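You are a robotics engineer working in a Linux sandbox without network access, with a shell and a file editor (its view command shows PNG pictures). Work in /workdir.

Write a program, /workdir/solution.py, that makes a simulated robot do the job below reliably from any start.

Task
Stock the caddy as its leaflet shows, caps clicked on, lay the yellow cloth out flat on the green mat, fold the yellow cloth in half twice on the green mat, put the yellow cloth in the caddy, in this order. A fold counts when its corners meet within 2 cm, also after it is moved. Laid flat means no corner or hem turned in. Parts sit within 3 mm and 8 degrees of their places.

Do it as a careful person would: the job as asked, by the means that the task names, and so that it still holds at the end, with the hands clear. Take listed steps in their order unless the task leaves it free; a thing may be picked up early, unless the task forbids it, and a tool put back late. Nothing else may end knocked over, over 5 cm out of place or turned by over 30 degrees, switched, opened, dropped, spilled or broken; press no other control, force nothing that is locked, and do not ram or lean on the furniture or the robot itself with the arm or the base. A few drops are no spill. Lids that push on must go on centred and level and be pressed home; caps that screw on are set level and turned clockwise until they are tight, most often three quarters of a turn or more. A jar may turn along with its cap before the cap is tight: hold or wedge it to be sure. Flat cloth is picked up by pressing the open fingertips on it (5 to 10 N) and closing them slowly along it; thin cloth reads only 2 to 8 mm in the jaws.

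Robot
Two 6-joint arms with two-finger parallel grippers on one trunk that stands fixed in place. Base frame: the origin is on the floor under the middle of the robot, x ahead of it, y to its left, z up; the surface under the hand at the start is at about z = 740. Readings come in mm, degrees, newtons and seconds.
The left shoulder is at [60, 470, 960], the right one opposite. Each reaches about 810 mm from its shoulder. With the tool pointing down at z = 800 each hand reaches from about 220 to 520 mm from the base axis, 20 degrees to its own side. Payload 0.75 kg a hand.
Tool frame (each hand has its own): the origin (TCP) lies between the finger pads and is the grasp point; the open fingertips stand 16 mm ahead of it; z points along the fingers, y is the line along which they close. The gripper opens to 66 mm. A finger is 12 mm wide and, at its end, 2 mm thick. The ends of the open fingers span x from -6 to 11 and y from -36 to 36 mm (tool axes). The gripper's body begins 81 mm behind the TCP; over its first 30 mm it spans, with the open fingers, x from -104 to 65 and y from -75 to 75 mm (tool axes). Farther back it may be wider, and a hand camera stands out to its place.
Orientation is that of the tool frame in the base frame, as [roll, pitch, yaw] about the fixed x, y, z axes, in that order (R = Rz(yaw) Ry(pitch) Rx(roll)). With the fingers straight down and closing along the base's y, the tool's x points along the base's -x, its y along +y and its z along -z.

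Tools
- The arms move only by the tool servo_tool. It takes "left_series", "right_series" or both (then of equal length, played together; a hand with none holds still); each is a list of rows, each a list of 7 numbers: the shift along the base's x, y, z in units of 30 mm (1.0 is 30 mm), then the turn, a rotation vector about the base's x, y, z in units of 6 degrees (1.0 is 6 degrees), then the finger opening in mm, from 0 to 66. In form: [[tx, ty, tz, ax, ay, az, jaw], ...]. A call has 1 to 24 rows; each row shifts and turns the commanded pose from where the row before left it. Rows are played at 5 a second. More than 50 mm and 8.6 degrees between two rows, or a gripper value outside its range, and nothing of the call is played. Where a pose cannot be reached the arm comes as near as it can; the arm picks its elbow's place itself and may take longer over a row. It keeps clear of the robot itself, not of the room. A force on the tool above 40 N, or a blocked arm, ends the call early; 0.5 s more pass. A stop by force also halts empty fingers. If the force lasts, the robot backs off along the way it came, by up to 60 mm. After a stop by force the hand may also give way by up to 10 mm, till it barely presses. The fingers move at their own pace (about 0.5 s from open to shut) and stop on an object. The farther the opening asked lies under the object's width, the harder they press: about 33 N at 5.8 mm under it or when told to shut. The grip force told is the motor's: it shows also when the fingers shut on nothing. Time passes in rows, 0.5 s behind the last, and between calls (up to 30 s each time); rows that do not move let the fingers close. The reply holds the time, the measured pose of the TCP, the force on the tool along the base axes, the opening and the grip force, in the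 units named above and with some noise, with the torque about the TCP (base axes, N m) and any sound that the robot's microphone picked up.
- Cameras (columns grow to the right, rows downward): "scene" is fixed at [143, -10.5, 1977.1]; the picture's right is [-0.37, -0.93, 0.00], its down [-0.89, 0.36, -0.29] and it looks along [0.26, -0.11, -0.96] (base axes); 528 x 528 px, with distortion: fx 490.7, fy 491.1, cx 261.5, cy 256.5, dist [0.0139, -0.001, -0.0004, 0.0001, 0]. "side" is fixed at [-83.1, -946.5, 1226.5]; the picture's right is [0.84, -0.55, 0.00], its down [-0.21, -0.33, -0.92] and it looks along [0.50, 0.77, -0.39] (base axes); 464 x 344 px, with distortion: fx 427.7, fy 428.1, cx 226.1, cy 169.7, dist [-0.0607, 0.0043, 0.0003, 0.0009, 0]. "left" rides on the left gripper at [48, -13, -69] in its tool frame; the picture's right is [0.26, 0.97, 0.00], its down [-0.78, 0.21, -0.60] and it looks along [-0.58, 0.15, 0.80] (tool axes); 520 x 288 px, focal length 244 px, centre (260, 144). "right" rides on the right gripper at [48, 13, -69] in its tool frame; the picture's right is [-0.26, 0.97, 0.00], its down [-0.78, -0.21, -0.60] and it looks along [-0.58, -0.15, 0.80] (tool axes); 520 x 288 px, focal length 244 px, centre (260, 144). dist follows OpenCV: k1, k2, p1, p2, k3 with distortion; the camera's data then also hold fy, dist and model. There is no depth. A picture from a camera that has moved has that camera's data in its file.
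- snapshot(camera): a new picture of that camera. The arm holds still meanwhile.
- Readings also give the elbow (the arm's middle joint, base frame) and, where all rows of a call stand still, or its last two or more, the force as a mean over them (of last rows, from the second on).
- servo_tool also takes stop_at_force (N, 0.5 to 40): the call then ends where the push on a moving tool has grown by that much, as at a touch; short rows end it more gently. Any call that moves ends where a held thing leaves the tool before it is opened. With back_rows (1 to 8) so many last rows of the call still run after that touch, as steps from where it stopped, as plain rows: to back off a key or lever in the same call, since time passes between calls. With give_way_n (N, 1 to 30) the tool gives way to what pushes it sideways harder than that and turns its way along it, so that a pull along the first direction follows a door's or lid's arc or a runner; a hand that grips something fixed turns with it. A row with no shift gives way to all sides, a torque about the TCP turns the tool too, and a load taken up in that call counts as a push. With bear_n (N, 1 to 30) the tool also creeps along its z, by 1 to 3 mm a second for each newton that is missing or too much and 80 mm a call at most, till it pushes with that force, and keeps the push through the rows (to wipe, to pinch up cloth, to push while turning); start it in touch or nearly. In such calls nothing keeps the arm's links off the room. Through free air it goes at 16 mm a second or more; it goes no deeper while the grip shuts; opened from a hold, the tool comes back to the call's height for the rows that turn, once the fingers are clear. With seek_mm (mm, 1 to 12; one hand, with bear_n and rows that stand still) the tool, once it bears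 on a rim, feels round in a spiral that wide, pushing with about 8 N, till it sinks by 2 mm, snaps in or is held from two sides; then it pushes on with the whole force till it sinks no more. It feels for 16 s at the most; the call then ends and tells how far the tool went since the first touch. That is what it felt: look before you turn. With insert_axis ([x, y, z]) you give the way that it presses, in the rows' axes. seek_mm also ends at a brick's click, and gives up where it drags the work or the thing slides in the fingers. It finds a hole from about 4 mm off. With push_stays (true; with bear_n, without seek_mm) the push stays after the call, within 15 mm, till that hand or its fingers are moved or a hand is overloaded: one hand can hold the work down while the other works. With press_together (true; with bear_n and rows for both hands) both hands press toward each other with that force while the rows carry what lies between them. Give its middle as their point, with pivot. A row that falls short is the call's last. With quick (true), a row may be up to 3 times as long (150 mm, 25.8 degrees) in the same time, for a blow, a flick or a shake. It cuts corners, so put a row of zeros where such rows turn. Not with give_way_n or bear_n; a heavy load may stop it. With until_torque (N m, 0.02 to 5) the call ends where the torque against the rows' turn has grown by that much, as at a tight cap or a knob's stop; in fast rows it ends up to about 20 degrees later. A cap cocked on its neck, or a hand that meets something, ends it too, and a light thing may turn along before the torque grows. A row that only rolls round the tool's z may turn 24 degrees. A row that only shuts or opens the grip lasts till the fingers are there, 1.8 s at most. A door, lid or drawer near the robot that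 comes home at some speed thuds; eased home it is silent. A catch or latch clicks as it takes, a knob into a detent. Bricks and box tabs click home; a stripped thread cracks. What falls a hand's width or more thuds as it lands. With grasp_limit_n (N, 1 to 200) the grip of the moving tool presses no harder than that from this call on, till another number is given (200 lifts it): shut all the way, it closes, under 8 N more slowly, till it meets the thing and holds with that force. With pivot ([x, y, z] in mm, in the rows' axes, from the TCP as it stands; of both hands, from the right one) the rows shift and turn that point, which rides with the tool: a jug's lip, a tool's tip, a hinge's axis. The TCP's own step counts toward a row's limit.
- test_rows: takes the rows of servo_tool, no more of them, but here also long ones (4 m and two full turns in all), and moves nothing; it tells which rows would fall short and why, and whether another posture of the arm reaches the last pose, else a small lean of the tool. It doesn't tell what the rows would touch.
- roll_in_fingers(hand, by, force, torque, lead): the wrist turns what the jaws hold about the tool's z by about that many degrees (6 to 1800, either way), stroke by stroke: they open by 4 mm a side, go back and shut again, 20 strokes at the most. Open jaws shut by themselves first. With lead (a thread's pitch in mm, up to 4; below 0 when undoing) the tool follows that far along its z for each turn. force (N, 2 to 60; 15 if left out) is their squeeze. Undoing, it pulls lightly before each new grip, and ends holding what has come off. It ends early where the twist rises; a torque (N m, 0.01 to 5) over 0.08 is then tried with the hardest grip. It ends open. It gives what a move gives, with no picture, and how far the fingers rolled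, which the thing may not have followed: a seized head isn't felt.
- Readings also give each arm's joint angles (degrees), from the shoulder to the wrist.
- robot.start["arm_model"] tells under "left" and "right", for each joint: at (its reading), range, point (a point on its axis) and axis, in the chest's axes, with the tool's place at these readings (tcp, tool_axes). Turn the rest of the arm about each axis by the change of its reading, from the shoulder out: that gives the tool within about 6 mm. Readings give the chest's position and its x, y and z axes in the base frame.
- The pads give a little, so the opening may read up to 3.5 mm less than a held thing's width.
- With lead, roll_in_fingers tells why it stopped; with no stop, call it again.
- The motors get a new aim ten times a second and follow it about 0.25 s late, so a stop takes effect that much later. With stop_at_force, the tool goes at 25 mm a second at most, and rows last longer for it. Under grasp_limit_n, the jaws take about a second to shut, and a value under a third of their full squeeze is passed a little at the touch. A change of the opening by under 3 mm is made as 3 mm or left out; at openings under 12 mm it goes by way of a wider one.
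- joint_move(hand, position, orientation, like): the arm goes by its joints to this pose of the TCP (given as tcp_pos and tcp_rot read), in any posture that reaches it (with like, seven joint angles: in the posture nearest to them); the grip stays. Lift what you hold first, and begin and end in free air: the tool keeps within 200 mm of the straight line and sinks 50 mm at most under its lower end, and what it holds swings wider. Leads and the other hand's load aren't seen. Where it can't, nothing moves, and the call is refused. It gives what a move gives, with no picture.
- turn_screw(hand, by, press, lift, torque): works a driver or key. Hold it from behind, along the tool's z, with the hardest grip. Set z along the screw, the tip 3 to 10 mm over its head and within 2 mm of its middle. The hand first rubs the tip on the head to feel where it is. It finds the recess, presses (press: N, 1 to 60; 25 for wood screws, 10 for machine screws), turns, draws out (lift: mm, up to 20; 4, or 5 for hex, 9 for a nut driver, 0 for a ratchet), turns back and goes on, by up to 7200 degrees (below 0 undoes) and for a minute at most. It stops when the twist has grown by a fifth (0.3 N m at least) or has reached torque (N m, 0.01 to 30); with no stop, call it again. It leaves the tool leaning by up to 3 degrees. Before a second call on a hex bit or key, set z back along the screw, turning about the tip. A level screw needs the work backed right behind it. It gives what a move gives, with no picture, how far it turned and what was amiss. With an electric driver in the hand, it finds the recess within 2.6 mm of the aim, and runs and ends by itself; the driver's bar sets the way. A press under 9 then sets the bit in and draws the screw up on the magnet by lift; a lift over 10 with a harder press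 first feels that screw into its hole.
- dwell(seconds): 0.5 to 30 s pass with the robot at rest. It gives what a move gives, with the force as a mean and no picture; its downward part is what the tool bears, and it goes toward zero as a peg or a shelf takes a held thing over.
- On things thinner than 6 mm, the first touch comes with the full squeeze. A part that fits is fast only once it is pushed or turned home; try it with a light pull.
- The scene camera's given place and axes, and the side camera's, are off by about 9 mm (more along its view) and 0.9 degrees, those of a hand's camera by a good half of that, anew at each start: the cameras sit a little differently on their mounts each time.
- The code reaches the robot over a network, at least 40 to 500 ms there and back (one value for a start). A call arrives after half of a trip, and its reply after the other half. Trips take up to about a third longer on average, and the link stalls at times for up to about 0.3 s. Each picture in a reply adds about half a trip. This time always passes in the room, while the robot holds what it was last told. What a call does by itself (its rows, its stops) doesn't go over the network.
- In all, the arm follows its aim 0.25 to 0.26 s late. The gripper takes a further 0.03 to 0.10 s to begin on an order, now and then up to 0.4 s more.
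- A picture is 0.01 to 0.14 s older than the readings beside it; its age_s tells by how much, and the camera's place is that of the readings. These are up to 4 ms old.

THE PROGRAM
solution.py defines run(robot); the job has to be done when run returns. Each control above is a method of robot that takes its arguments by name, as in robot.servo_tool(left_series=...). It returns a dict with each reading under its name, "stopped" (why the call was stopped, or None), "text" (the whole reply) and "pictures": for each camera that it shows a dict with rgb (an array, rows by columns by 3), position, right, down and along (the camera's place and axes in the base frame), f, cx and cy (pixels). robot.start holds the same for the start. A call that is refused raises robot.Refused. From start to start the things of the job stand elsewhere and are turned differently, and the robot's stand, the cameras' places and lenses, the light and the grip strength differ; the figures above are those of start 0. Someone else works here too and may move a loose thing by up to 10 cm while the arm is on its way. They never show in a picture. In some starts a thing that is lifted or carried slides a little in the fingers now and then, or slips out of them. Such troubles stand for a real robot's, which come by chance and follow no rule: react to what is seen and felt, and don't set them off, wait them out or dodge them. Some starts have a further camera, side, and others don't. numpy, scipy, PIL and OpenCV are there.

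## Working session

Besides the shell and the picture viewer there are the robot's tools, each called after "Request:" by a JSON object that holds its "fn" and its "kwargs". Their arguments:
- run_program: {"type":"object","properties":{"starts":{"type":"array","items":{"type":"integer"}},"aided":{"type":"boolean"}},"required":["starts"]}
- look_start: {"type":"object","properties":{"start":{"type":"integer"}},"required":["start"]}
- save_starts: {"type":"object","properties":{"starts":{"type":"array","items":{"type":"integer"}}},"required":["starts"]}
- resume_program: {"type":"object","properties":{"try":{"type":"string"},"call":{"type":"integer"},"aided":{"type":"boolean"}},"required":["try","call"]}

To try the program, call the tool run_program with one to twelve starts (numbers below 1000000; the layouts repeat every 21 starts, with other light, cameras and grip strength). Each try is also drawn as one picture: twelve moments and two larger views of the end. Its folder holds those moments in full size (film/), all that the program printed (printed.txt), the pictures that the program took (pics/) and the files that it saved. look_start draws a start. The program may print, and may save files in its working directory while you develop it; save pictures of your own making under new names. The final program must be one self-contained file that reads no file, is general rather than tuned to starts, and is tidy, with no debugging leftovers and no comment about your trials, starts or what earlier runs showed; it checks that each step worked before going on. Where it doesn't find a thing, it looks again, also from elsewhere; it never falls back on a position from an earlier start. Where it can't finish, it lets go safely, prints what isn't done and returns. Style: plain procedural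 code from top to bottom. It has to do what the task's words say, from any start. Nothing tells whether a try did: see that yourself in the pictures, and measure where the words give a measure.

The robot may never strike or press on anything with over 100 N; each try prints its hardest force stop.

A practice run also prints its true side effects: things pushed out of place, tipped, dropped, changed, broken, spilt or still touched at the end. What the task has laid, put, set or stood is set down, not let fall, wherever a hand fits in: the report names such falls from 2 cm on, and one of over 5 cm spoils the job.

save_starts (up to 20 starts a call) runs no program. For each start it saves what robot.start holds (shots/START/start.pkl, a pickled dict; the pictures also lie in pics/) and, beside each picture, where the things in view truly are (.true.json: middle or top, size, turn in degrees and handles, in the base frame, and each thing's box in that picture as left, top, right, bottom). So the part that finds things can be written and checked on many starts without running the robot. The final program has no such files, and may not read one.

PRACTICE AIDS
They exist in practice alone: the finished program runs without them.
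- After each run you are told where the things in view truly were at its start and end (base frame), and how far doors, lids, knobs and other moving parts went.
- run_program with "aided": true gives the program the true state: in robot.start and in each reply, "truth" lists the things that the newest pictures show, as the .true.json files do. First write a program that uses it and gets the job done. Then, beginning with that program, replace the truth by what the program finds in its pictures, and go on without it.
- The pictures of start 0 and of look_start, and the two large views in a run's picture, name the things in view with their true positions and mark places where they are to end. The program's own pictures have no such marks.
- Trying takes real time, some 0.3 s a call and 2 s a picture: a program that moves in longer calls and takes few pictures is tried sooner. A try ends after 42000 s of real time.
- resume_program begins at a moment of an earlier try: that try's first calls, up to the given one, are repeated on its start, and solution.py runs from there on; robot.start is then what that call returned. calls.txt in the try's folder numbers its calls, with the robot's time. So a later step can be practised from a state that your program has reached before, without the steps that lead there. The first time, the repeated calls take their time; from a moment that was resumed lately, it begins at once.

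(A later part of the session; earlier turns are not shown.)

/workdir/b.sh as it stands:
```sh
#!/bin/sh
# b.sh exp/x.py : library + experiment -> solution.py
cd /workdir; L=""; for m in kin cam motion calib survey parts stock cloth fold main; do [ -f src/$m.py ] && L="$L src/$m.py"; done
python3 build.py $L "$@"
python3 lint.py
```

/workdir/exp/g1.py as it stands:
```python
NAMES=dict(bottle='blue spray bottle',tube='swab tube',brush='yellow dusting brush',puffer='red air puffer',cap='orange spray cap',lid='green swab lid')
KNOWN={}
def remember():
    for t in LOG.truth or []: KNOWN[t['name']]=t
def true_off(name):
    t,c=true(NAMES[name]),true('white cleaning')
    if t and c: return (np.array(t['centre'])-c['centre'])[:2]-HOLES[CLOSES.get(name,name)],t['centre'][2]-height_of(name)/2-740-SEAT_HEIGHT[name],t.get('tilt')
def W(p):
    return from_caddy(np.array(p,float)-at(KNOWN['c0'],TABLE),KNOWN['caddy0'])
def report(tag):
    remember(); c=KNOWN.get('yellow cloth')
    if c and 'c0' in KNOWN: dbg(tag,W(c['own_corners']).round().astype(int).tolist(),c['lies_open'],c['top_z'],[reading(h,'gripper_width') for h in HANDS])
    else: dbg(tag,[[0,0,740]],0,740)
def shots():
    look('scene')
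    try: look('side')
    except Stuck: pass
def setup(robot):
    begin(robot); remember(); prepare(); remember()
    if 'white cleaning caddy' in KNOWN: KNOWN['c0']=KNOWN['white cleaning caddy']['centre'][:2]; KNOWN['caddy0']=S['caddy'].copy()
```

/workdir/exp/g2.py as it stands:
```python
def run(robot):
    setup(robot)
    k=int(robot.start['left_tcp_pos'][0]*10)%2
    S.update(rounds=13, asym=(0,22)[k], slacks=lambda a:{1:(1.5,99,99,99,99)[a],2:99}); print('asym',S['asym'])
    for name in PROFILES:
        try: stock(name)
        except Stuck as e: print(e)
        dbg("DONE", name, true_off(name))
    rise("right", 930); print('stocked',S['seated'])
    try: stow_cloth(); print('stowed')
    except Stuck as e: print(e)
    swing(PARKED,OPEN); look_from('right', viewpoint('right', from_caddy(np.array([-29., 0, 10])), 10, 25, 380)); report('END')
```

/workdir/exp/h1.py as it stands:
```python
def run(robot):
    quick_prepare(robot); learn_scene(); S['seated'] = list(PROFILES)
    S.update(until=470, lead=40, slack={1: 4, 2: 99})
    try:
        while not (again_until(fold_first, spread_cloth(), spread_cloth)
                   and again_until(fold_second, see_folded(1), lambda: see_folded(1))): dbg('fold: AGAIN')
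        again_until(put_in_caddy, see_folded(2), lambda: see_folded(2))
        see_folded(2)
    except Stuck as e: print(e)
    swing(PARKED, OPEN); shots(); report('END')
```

```bash
cd /workdir && wc -l src/*.py exp/h1.py exp/g1.py exp/g2.py exp/cl.py exp/tab.py devlog.py b.sh
```

```text
   264 src/calib.py
    96 src/cam.py
   317 src/cloth.py
   402 src/fold.py
   103 src/kin.py
    39 src/main.py
   175 src/motion.py
   187 src/parts.py
   457 src/stock.py
    44 src/survey.py
    10 exp/h1.py
    20 exp/g1.py
    12 exp/g2.py
    38 exp/cl.py
     1 exp/tab.py
    39 devlog.py
     5 b.sh
  2209 total
```

```bash
cd /workdir && cat src/fold.py
```

```text
# ---------------------------------------------------------------- spreading the cloth

TOP_OPENING = 46.0


def top_grips(hand, depth, tip, margin):
    """Pinches near a tip with both fingers well on the cloth, which take its top layer: cost, azimuth and pose of each."""
    places, grips = tip + grid(*[np.arange(-99, 100, 3)] * 2, 0), []
    for azimuth in radial(hand, tip) + np.arange(-120, 121, 15):
        ends = [side * TOP_OPENING / 2 * towards(azimuth + 90) for side in (-1, 1)]
        costs = np.linalg.norm(places - tip, axis=1) + sum(4 * np.maximum(0, margin - depth(places + end)) for end in ends)
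        for lean in range(0, 41, 10):
            pose = tip_pose(places[costs.argmin()], azimuth, lean)
            grips.append((effort(hand, pose) + lean / 4 + (costs.min() - 45) / 3, azimuth, pose))
    return [grip for grip in grips if grip[0] < 100]


def tip_costs(outline, avoided):
    """The outline's tips: index, cost, and how nearly each lies at a place that is to be avoided (0 to 1)."""
    return [(i, cost + 25 * (outline[i, 0] < S["front"] + 6),
             max((ramp(np.linalg.norm((outline[i] - place)[:2]), 105, 75) for place in avoided), default=0))
            for i, cost in tips_of(outline)]


def likely_hems(outline, avoided):
    """Pairs of tips, the likeliest ends of a hem first: cost and both indices."""
    tips, pairs = tip_costs(outline, avoided), []
    for a, cost_a, stale_a in tips:
        for b, cost_b, stale_b in tips:
            line = outline[b] - outline[a]
            length = np.linalg.norm(line)
            if 165 < length < SIDE + 18:
                off = np.cross(np.roll(outline, -a, 0)[:(b - a) % len(outline)] - outline[a], line)[:, 2] / length
                unlike_hem = min(0.7 * off.max() - 0.15 * off.min(), 60) + 0.15 * abs(SIDE - length)
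                (least, corner), (most, _) = sorted([(cost_a, a), (cost_b, b)])
                halving = unit(outline[corner - 20] + outline[(corner + 20) % len(outline)] - 2 * outline[corner])
                diagonal = ramp(abs(halving @ line) / length, 0.88, 0.96) * ramp(least, 35, 20)
                pairs.append((unlike_hem + 1.4 * least + 0.6 * most + 40 * diagonal
                              + 60 * stale_a * stale_b + 14 * (stale_a + stale_b), a, b))
    return sorted(pairs)


def best_pair(chart, avoided, margin):
    """Poses for both hands at the likeliest ends of a hem that they can reach, or None."""
    outline, depth, known, lowest, best = outline_of(chart), depth_map(chart), {}, 260, None
    for cost, *ends in likely_hems(outline, avoided)[:10]:
        for left, right in (ends, ends[::-1]):
            along = unit(outline[right] - outline[left])
            if cost < lowest and along[1] < 0.35:
                options = []
                for (hand, side), i in zip(LEFTWARD.items(), (left, right)):
                    if (hand, i) not in known:
                        known[hand, i] = top_grips(hand, depth, outline[i], margin)
                    options.append([(grip_cost + abs(wrap(azimuth - heading(side * along))) / 6, pose)
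                                    for grip_cost, azimuth, pose in known[hand, i]])
                choices = [(cost + 0.4 * (a[0] + b[0]), {"left": a[1], "right": b[1]}) for a in options[0] for b in options[1]]
                lowest, best = next((choice for choice in sorted(choices, key=lambda choice: choice[0])
                                     if choice[0] < lowest and keep_apart(choice[1])), (lowest, best))
    dbg("  hem", round(lowest), best is not None)
    return best


def best_tip(chart, avoided):
    """The pose for the one hand that best takes a tip of the cloth."""
    outline, depth = outline_of(chart), depth_map(chart)
    options = [(cost + 30 * stale + 0.7 * grip_cost + 60 * (hand == "right"), {hand: pose})
               for i, cost, stale in tip_costs(outline, avoided) for hand in HANDS
               for grip_cost, _, pose in top_grips(hand, depth, outline[i], 18)]
    if not options:
        raise Stuck("the cloth lies out of reach")
    return min(options, key=lambda option: option[0])[1]


def take_tips(poses):
    """Pinches the cloth at these poses, once more with a hand that has missed it. True if all hold it."""
    if not touch_down(poses, 6):
        return False
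    close_on_cloth(poses)
    for hand, pose in poses.items():
        if not holds(hand):
            let_go([hand], TOP_OPENING + 8, 5)
            pinch({hand: pose}, 8)
    return all(holds(hand) for hand in poses)


def trail_out(hand):
    """Lifts the cloth by the tip that one hand holds and trails it out on the mat beside the caddy."""
    tip, R = tip_of(hand), tool_pose(hand)[1]
    start = on_mat(112, max(165, -80 - S["caddy"][1]))
    if hand == "left":
        path = [place for place, _ in trail(start + 352 * towards(81), towards(81), 320)]
    else:
        path = [start + [60, 30, 220], start + [30, 90, 35]]
    poses = [carried(hand, place, tool_frame(radial(hand, place), 0)) for place in path]
    return go(hand, carried(hand, tip + 70 * UP, R), carried(hand, at(tip, TABLE + 220), R), *poses, step=32) and holds(hand)


def laying_way(direction, half):
    """The stations that lay the cloth out along a direction, within reach and clear of the stocked caddy, or None."""
    for travel in (145, 130, 115, 100):
        for aside in int(max(281, 146 + half)) + np.arange(0, 40, 8):
            way = [line_poses(place, 0, half) for place, _ in trail(on_mat(195 + travel * direction[0], aside), direction, 250)]
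            p, R = way[-1]["right"]
            if R[2, 2] < -0.68 and clearance(GRIPPER @ R.T + p) > 11:
                return way
    return None


def lay_out(middle):
    """Lifts the cloth with both hands and lays it out, the held edge first. Returns the way it went, or None."""
    line, yaw, half = held_line()
    away, shift, stations = (line - middle) @ towards(yaw) > 0, on_mat(175, 285) - line, []
    for share in np.linspace(0, 1, 6):
        frames = {hand: blend(tool_pose(hand), (line, LEVEL_HOLD[hand]), share)[1] for hand in HANDS}
        stations.append(line_poses(line + share * shift + (60 + 270 * share**0.5) * UP, yaw * (1 - share), half, frames))
    if not carry(stations):
        return None
    stretch()
    half = held_line()[2]
    direction = towards(0 if away and half < SIDE / 2 and laying_way(towards(0), half) else 180)
    way = laying_way(direction, half)
    return direction if way and carry(way, 26) and all(holds(hand) for hand in HANDS) else None


def smooth(corners, direction):
    """Draws the cloth against a direction by the two corners on that side, which pulls out the hem opposite."""
    pair = sorted(sorted(corners, key=lambda corner: corner @ direction)[:2], key=lambda corner: -corner[1])
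    across, strokes = unit(pair[0] - pair[1]), {}
    for (hand, side), corner in zip(LEFTWARD.items(), pair):
        start = corner + 24 * direction - 22 * side * across
        strokes[hand] = start, start - 55 * direction + 10 * side * across
    slide(strokes)


def rub_corner(corners, gaps):
    """Rubs the bluntest corner inwards, which rolls out what is tucked under it, and then outwards."""
    corner, gap = corners[gaps.argmax()], gaps.max()
    inward = unit(corners.mean(0) - corner)
    start = corner + (gap + 11) * inward
    stroke = [start, start + (2 * gap + 14) * inward, start - 20 * inward]
    dbg("  rub", gaps.round(), corner.round())
    slide({min(HANDS, key=lambda hand: stance(hand, stroke, radial(hand, start))): stroke}, 4)


def lift_and_lay(views, middle, chart, avoided, one_handed):
    """Takes the cloth by a hem, or else by one tip, and lays it down more open.

    Returns the places to keep off next time, and the direction in which it was laid if both hands did so."""
    poses = not one_handed and best_pair(chart, avoided, 12 if area_of(chart) > 0.56 else 16) or best_tip(chart, avoided)
    dbg("  grips", [(h, (p + R @ FINGERTIP).round()[:2], round(heading(np.cross(R[:, 1], UP)))) for h, (p, R) in poses.items()])
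    swing({hand: PARKED[hand] for hand in HANDS if hand not in poses})
    if not hover(poses, TOP_OPENING):
        return avoided + [pose[0] for pose in poses.values()], None
    if has_moved(views, middle, poses):
        return [], None
    if not take_tips(poses):
        missed = [pose[0] for hand, pose in poses.items() if not holds(hand)]
        let_go(poses)
        return avoided + missed, None
    direction = lay_out(middle) if len(poses) == 2 else None
    if direction is None and not (len(poses) == 1 and trail_out(*poses)):
        dbg("fold: dropped", [reading(h, "gripper_width") for h in HANDS])
        set_down(poses)
        return [], None
    held = [tip_of(hand) for hand in poses]
    let_go(poses)
    return held, direction


def out_of_square(corners):
    return abs(np.linalg.norm(corners[0] - corners[2]) - np.linalg.norm(corners[1] - corners[3]))


def take_out_of_caddy(middle):
    """Pinches the cloth where it lies in the caddy, and puts it back on the mat."""
    place = from_caddy(TRAY_MIDDLE + np.clip(to_caddy(middle) - TRAY_MIDDLE, -55, 55) * [1, 1, 0]) + 8 * UP
    poses = {"right": tip_pose(place, S["caddy"][2], 10)}
    swing({"left": PARKED["left"]})
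    if hover(poses, OPEN) and pinch(poses):
        go("right", shifted(tool_pose("right"), 230 * UP))
        trail_out("right")
    set_down(poses)


def spread_cloth():
    """Lays the cloth out flat. Returns its corners, with the views that show them."""
    avoided, direction, strokes, rubs, misses, near_misses = S.pop("spine", []), None, 0, 0, 0, 0
    for attempt in range(60):
        views, middle = find_cloth()
        chart = cloth_chart(views, middle, FLAT)
        area, outline = area_of(chart), outline_of(chart)
        corners, flaw = rectangle_of(outline)
        shortfall, leeway = SIDE - sides_of(corners).min(), min(near_misses, 7)
        report("see %d" % attempt); dbg("  area", round(area, 2), "flaw", round(flaw, 1), sides_of(corners).round())
        square = shortfall < 6 + leeway and out_of_square(corners) < 25 + leeway
        if square and flaw < 7.5 + 1.3 * leeway and np.abs(middle - on_mat(185, 285)).max() < 75:
            return corners, views
        if LOG.t > S["until"]: break
        near_misses += area > 0.94
        gaps = np.linalg.norm(corners[:, None] - outline, axis=2).min(1)
        if area > 0.9 and shortfall < 12 and gaps.max() > 7.5 and rubs < 2 and (strokes or direction is None):
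            rub_corner(corners, gaps)
            rubs += 1
        elif direction is not None and shortfall < 70 and area > (0.74, 0.88, 0.88, 2)[strokes]:
            smooth(corners, direction * (-1)**strokes)
            strokes += 1
        elif (np.abs(to_caddy(middle)[:2]) < CADDY_HIGH[:2] + 10).all():
            take_out_of_caddy(middle)
        else:
            misses = 0 if area > 0.58 else misses + 1
            chart = chart if area > 0.78 else cloth_chart(views, middle, HEAPED)
            heaped = area < 0.4 and not avoided
            avoided, direction = lift_and_lay(views, middle, chart, avoided, heaped or misses % 7 == 6)
            strokes = rubs = 0
    raise Stuck("the cloth could not be laid out flat")


# ---------------------------------------------------------------- folding the cloth and putting it away

END_OPENING, END_BITE = 56.0, 46.0  # the opening at the strip's end, and how much of the strip lies between the fingers


def side_of(corners, azimuth):
    """The middle of the side that faces an azimuth, and the direction from there into the cloth."""
    middles = (corners + np.roll(corners, -1, 0)) / 2
    i = np.argmax(middles @ towards(azimuth))
    return middles[i], unit(middles[i - 2] - middles[i])


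def see_folded(folds):
    """Looks at the cloth. Returns its corners and the views if it lies folded so many times with its edges flush."""
    views, middle = find_cloth()
    corners, flaw = rectangle_of(outline_of(cloth_chart(views, middle, (2 + 4 * folds,))))
    sides = np.sort(sides_of(corners)) - SIDE / np.array([2, 2, folds, folds])
    report("FOLD%d" % folds); dbg("  area", 0, "flaw", round(flaw, 1), sides_of(corners).round(), corners[:, :2].round().tolist())
    slack = S["slack"][folds]
    if folds == 1:
        flush = flaw < 9 + slack and -4.5 - slack < sides.min() and sides[1] < 6 + slack and sides[3] < 11 + slack
    else:
        flush = flaw < 11 + slack and -12 - slack < sides.min() and sides.max() < 12 + slack
    return (corners, views) if flush else None


def ready(poses, opening, corners, views):
    """Brings these hands over their poses. True if they have got there and the cloth still lies where it was seen."""
    swing({hand: PARKED[hand] for hand in HANDS if hand not in poses})
    return hover(poses, opening) and not has_moved(views, corners.mean(0), poses)


def fold_first(corners, views):
    """Pinches the middles of both side hems, so that the halves hang together, and lays them down. True if laid."""
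    poses = {}
    for hand, side in LEFTWARD.items():
        edge, inward = side_of(corners, 90 * side)
        place = edge + 14 * inward + 1.5 * towards(0)
        poses[hand] = tip_pose(place, heading(inward), stance(hand, [place], heading(inward))[1])
    if not ready(poses, PINCH_OPENING, corners, views):
        return False
    if not pinch(poses):
        let_go(HANDS)
        return False
    line, yaw, half = held_line()
    end = at([S["front"] + 50, max(110, S["caddy"][1] + 278)], TABLE)
    way = [line_poses(place, 0, half + 1, {hand: turn([0, -tilt, 0]) @ LEVEL_HOLD[hand] for hand in HANDS})
           for place, tilt in trail(end, towards(180), 125, 20, 70)]
    level = {hand: turn(yaw * UP) @ LEVEL_HOLD[hand] for hand in HANDS}
    laid = (carry([line_poses(line + height * UP, yaw, half + 1, level) for height in (80, 165)] + way[:1], 24)
            and carry(way[1:], 20) and all(holds(hand) for hand in HANDS))
    shots()
    if laid:
        S["spine"] = [tip_of(hand) for hand in HANDS]
        let_go(HANDS)
    else:
        set_down(HANDS)
    return laid


def take_end(pose, along):
    """Sweeps both hems of the strip's end with the outer finger against the inner one. True if the left hand holds cloth."""
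    if not touch_down({"left": pose}, 2):
        return False
    shift_with_fingers("left", 20 * along - UP, np.arange(SHUT, END_OPENING - 3, 4)[::-1], grasp_limit_n=200)
    still(["left"], [SHUT] * 2)
    dbg("pinch", [("left", tip_of("left"), reading("left", "gripper_width"))])
    return holds("left")


def fold_second(corners, views):
    """Takes the strip's right end by both hems and turns it over onto the left end. True if turned."""
    (end, along), far = side_of(corners, -90), side_of(corners, 90)[0]
    across = np.cross(along, UP)
    place = end + (END_BITE - END_OPENING / 2) * along + 6 * across
    cost, lean = stance("left", [place], heading(across))
    p, R = tip_pose(place + 2 * UP, heading(across), lean)
    pose = pose_with(FINGERTIP, p + R @ FINGERTIP, turn(4.5 * across) @ R)
    if cost > 150 or not ready({"left": pose}, END_OPENING, corners, views):
        return False
    if not take_end(pose, along):
        let_go(["left"])
        return False
    start, goal = at(tip_of("left"), TABLE), far - S["lead"] * along + 6 * across
    report("pinched"); dbg("  lean", lean, "tip", (start - end).round(1), "end", end.round(), "far", far.round())
    arc = [carried("left", start + share * (goal - start) + height * UP, turn(-tilt * across) @ R)
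           for share, height, tilt in ((0.08, 40, 10), (0.28, 72, 25), (0.5, 80, 40), (0.72, 66, 50), (0.9, 38, 50), (1, 20, 50))]
    bared = np.array([end + a * along + b * across for a in range(10, 46, 5) for b in range(-55, 56, 10)])
    both = go("left", *arc[:3], step=18) and holds("left") and shows_cloth(bared) < 0.25
    report("mid"); dbg("  left behind", shows_cloth(bared))
    if not (both and go("left", *arc[3:], step=18) and go("left", arc[-1]) and holds("left")):
        dbg("fold: back")
        go("left", *arc[2::-1], shifted(pose, 14 * UP), step=18)
        let_go(["left"])
        return False
    shots(); look("left"); report("over"); dbg("  tip", tip_of("left"), tip_of("left") - goal)
    shift_with_fingers("left", -20 * tool_pose("left")[1][:, 1], (11, 21, 31, 41))
    report("open")
    go("left", shifted(tool_pose("left"), 55 * along), step=12)
    lift_off(["left"])
    return True


def tilted(azimuth, tilt):
    """Fingers one above the other, tilted from straight down towards an azimuth, with the motor to the right of it."""
    return turn(tilt * towards(azimuth - 90)) @ tool_frame(azimuth - 90, 0)


def scoop(corners, views):
    """Slides the right hand's lower finger under the folded edge and takes all four layers. True if it holds them."""
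    edge, inward = side_of(corners, -90)
    lower = FINGERTIP + [0, -OPEN / 2, 0]
    S["askew"], tilt = min(((by, tilt) for by in (0, -8, -16, -24) for tilt in (48, 56)), key=lambda way: way[1] - way[0] / 3
                           + effort("right", pose_with(lower, edge + 30 * inward, tilted(heading(inward) + way[0], way[1]))))
    R = tilted(heading(inward) + S["askew"], tilt)
    poses = {"right": pose_with(lower, edge - 14 * inward, R)}
    p = poses["right"][0]
    dbg("  scoop", S["askew"], tilt, strain("right", shifted(poses["right"], 30 * inward)), wrist_span("right", poses["right"]), clearance(GRIPPER @ R.T + p))
    if clearance(GRIPPER @ R.T + p) < 4 or not ready(poses, OPEN, corners, views):
        return False
    if touch_down(poses, 3):
        for _ in range(2):
            p, R = tool_pose("right")
            go("right", (p + (edge + 24 * inward - p - R @ lower) * [1, 1, 0], R), step=8, push=-3 * UP)
        dbg("  scooped", tool_pose("right")[0] + tool_pose("right")[1] @ lower - edge); look("right")
        if close_on_cloth(poses) and reading("right", "gripper_width") > 2.9:
            return True
    let_go(poses)
    return False


def draw_into_caddy():
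    """Trails the held pad over the caddy's wall and lays it on the floor inside. True if it was held to the end."""
    caddy, score = search_caddy(look("scene"), S["caddy"], 120)
    dbg("  caddy", caddy - S["caddy"], round(score, 2))
    if score > 0.7 and np.linalg.norm((caddy - S["caddy"])[:2]) > 14:
        S["caddy"] = caddy
    tip, azimuth = tip_of("right"), S["caddy"][2] + 90
    start = to_caddy(tip)[1]
    stations = [(tip - 25 * towards(azimuth) + 25 * UP, 48)] + [
        (from_caddy(np.array([TRAY_MIDDLE[0], y, height])), tilt)
        for y, height, tilt in ((min(start - 110, 150), 80, 48), (10, 80, 42), (-25, 62, 36), (-50, 38, 30), (-60, 26, 30))]
    way = [carried("right", place, turn(-10 * towards(azimuth) * (i > 1)) @ tilted(azimuth + S["askew"], tilt))
           for i, (place, tilt) in enumerate(stations)]
    done = go("right", *way[:2], step=20)
    shots(); report("hang")
    done = done and go("right", *way[2:], step=16) and holds("right")
    shots(); report("laid"); dbg("  tip", to_caddy(tip_of("right")))
    if done:
        let_go(["right"], 24)
    else:
        set_down(["right"])
    return done


def lies_in_caddy(corners):
    return (np.abs(to_caddy(corners) - TRAY_MIDDLE)[:, :2] < [106, 102]).all()


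def put_in_caddy(corners, views):
    return lies_in_caddy(corners) or scoop(corners, views) and draw_into_caddy()


def again_until(step, seen, look_again):
    """Tries a step on the cloth as it was seen, and while it fails, on the cloth as it is seen anew. True if it worked."""
    for _ in range(3):
        if not seen or step(*seen):
            return bool(seen)
        seen = look_again()
    return False


def stow_cloth():
    """Lays the cloth flat, folds it twice and puts it in the caddy; begins anew if a fold turns out askew."""
    for attempt in range(5):
        S["slack"] = S["slacks"](attempt)
        if (again_until(fold_first, spread_cloth(), spread_cloth)
                and again_until(fold_second, see_folded(1), lambda: see_folded(1))
                and again_until(put_in_caddy, see_folded(2), lambda: see_folded(2))):
            seen = see_folded(2)
            if seen and lies_in_caddy(seen[0]):
                return
        dbg("fold: AGAIN")
    raise Stuck("the cloth could not be folded neatly and put in the caddy")
```

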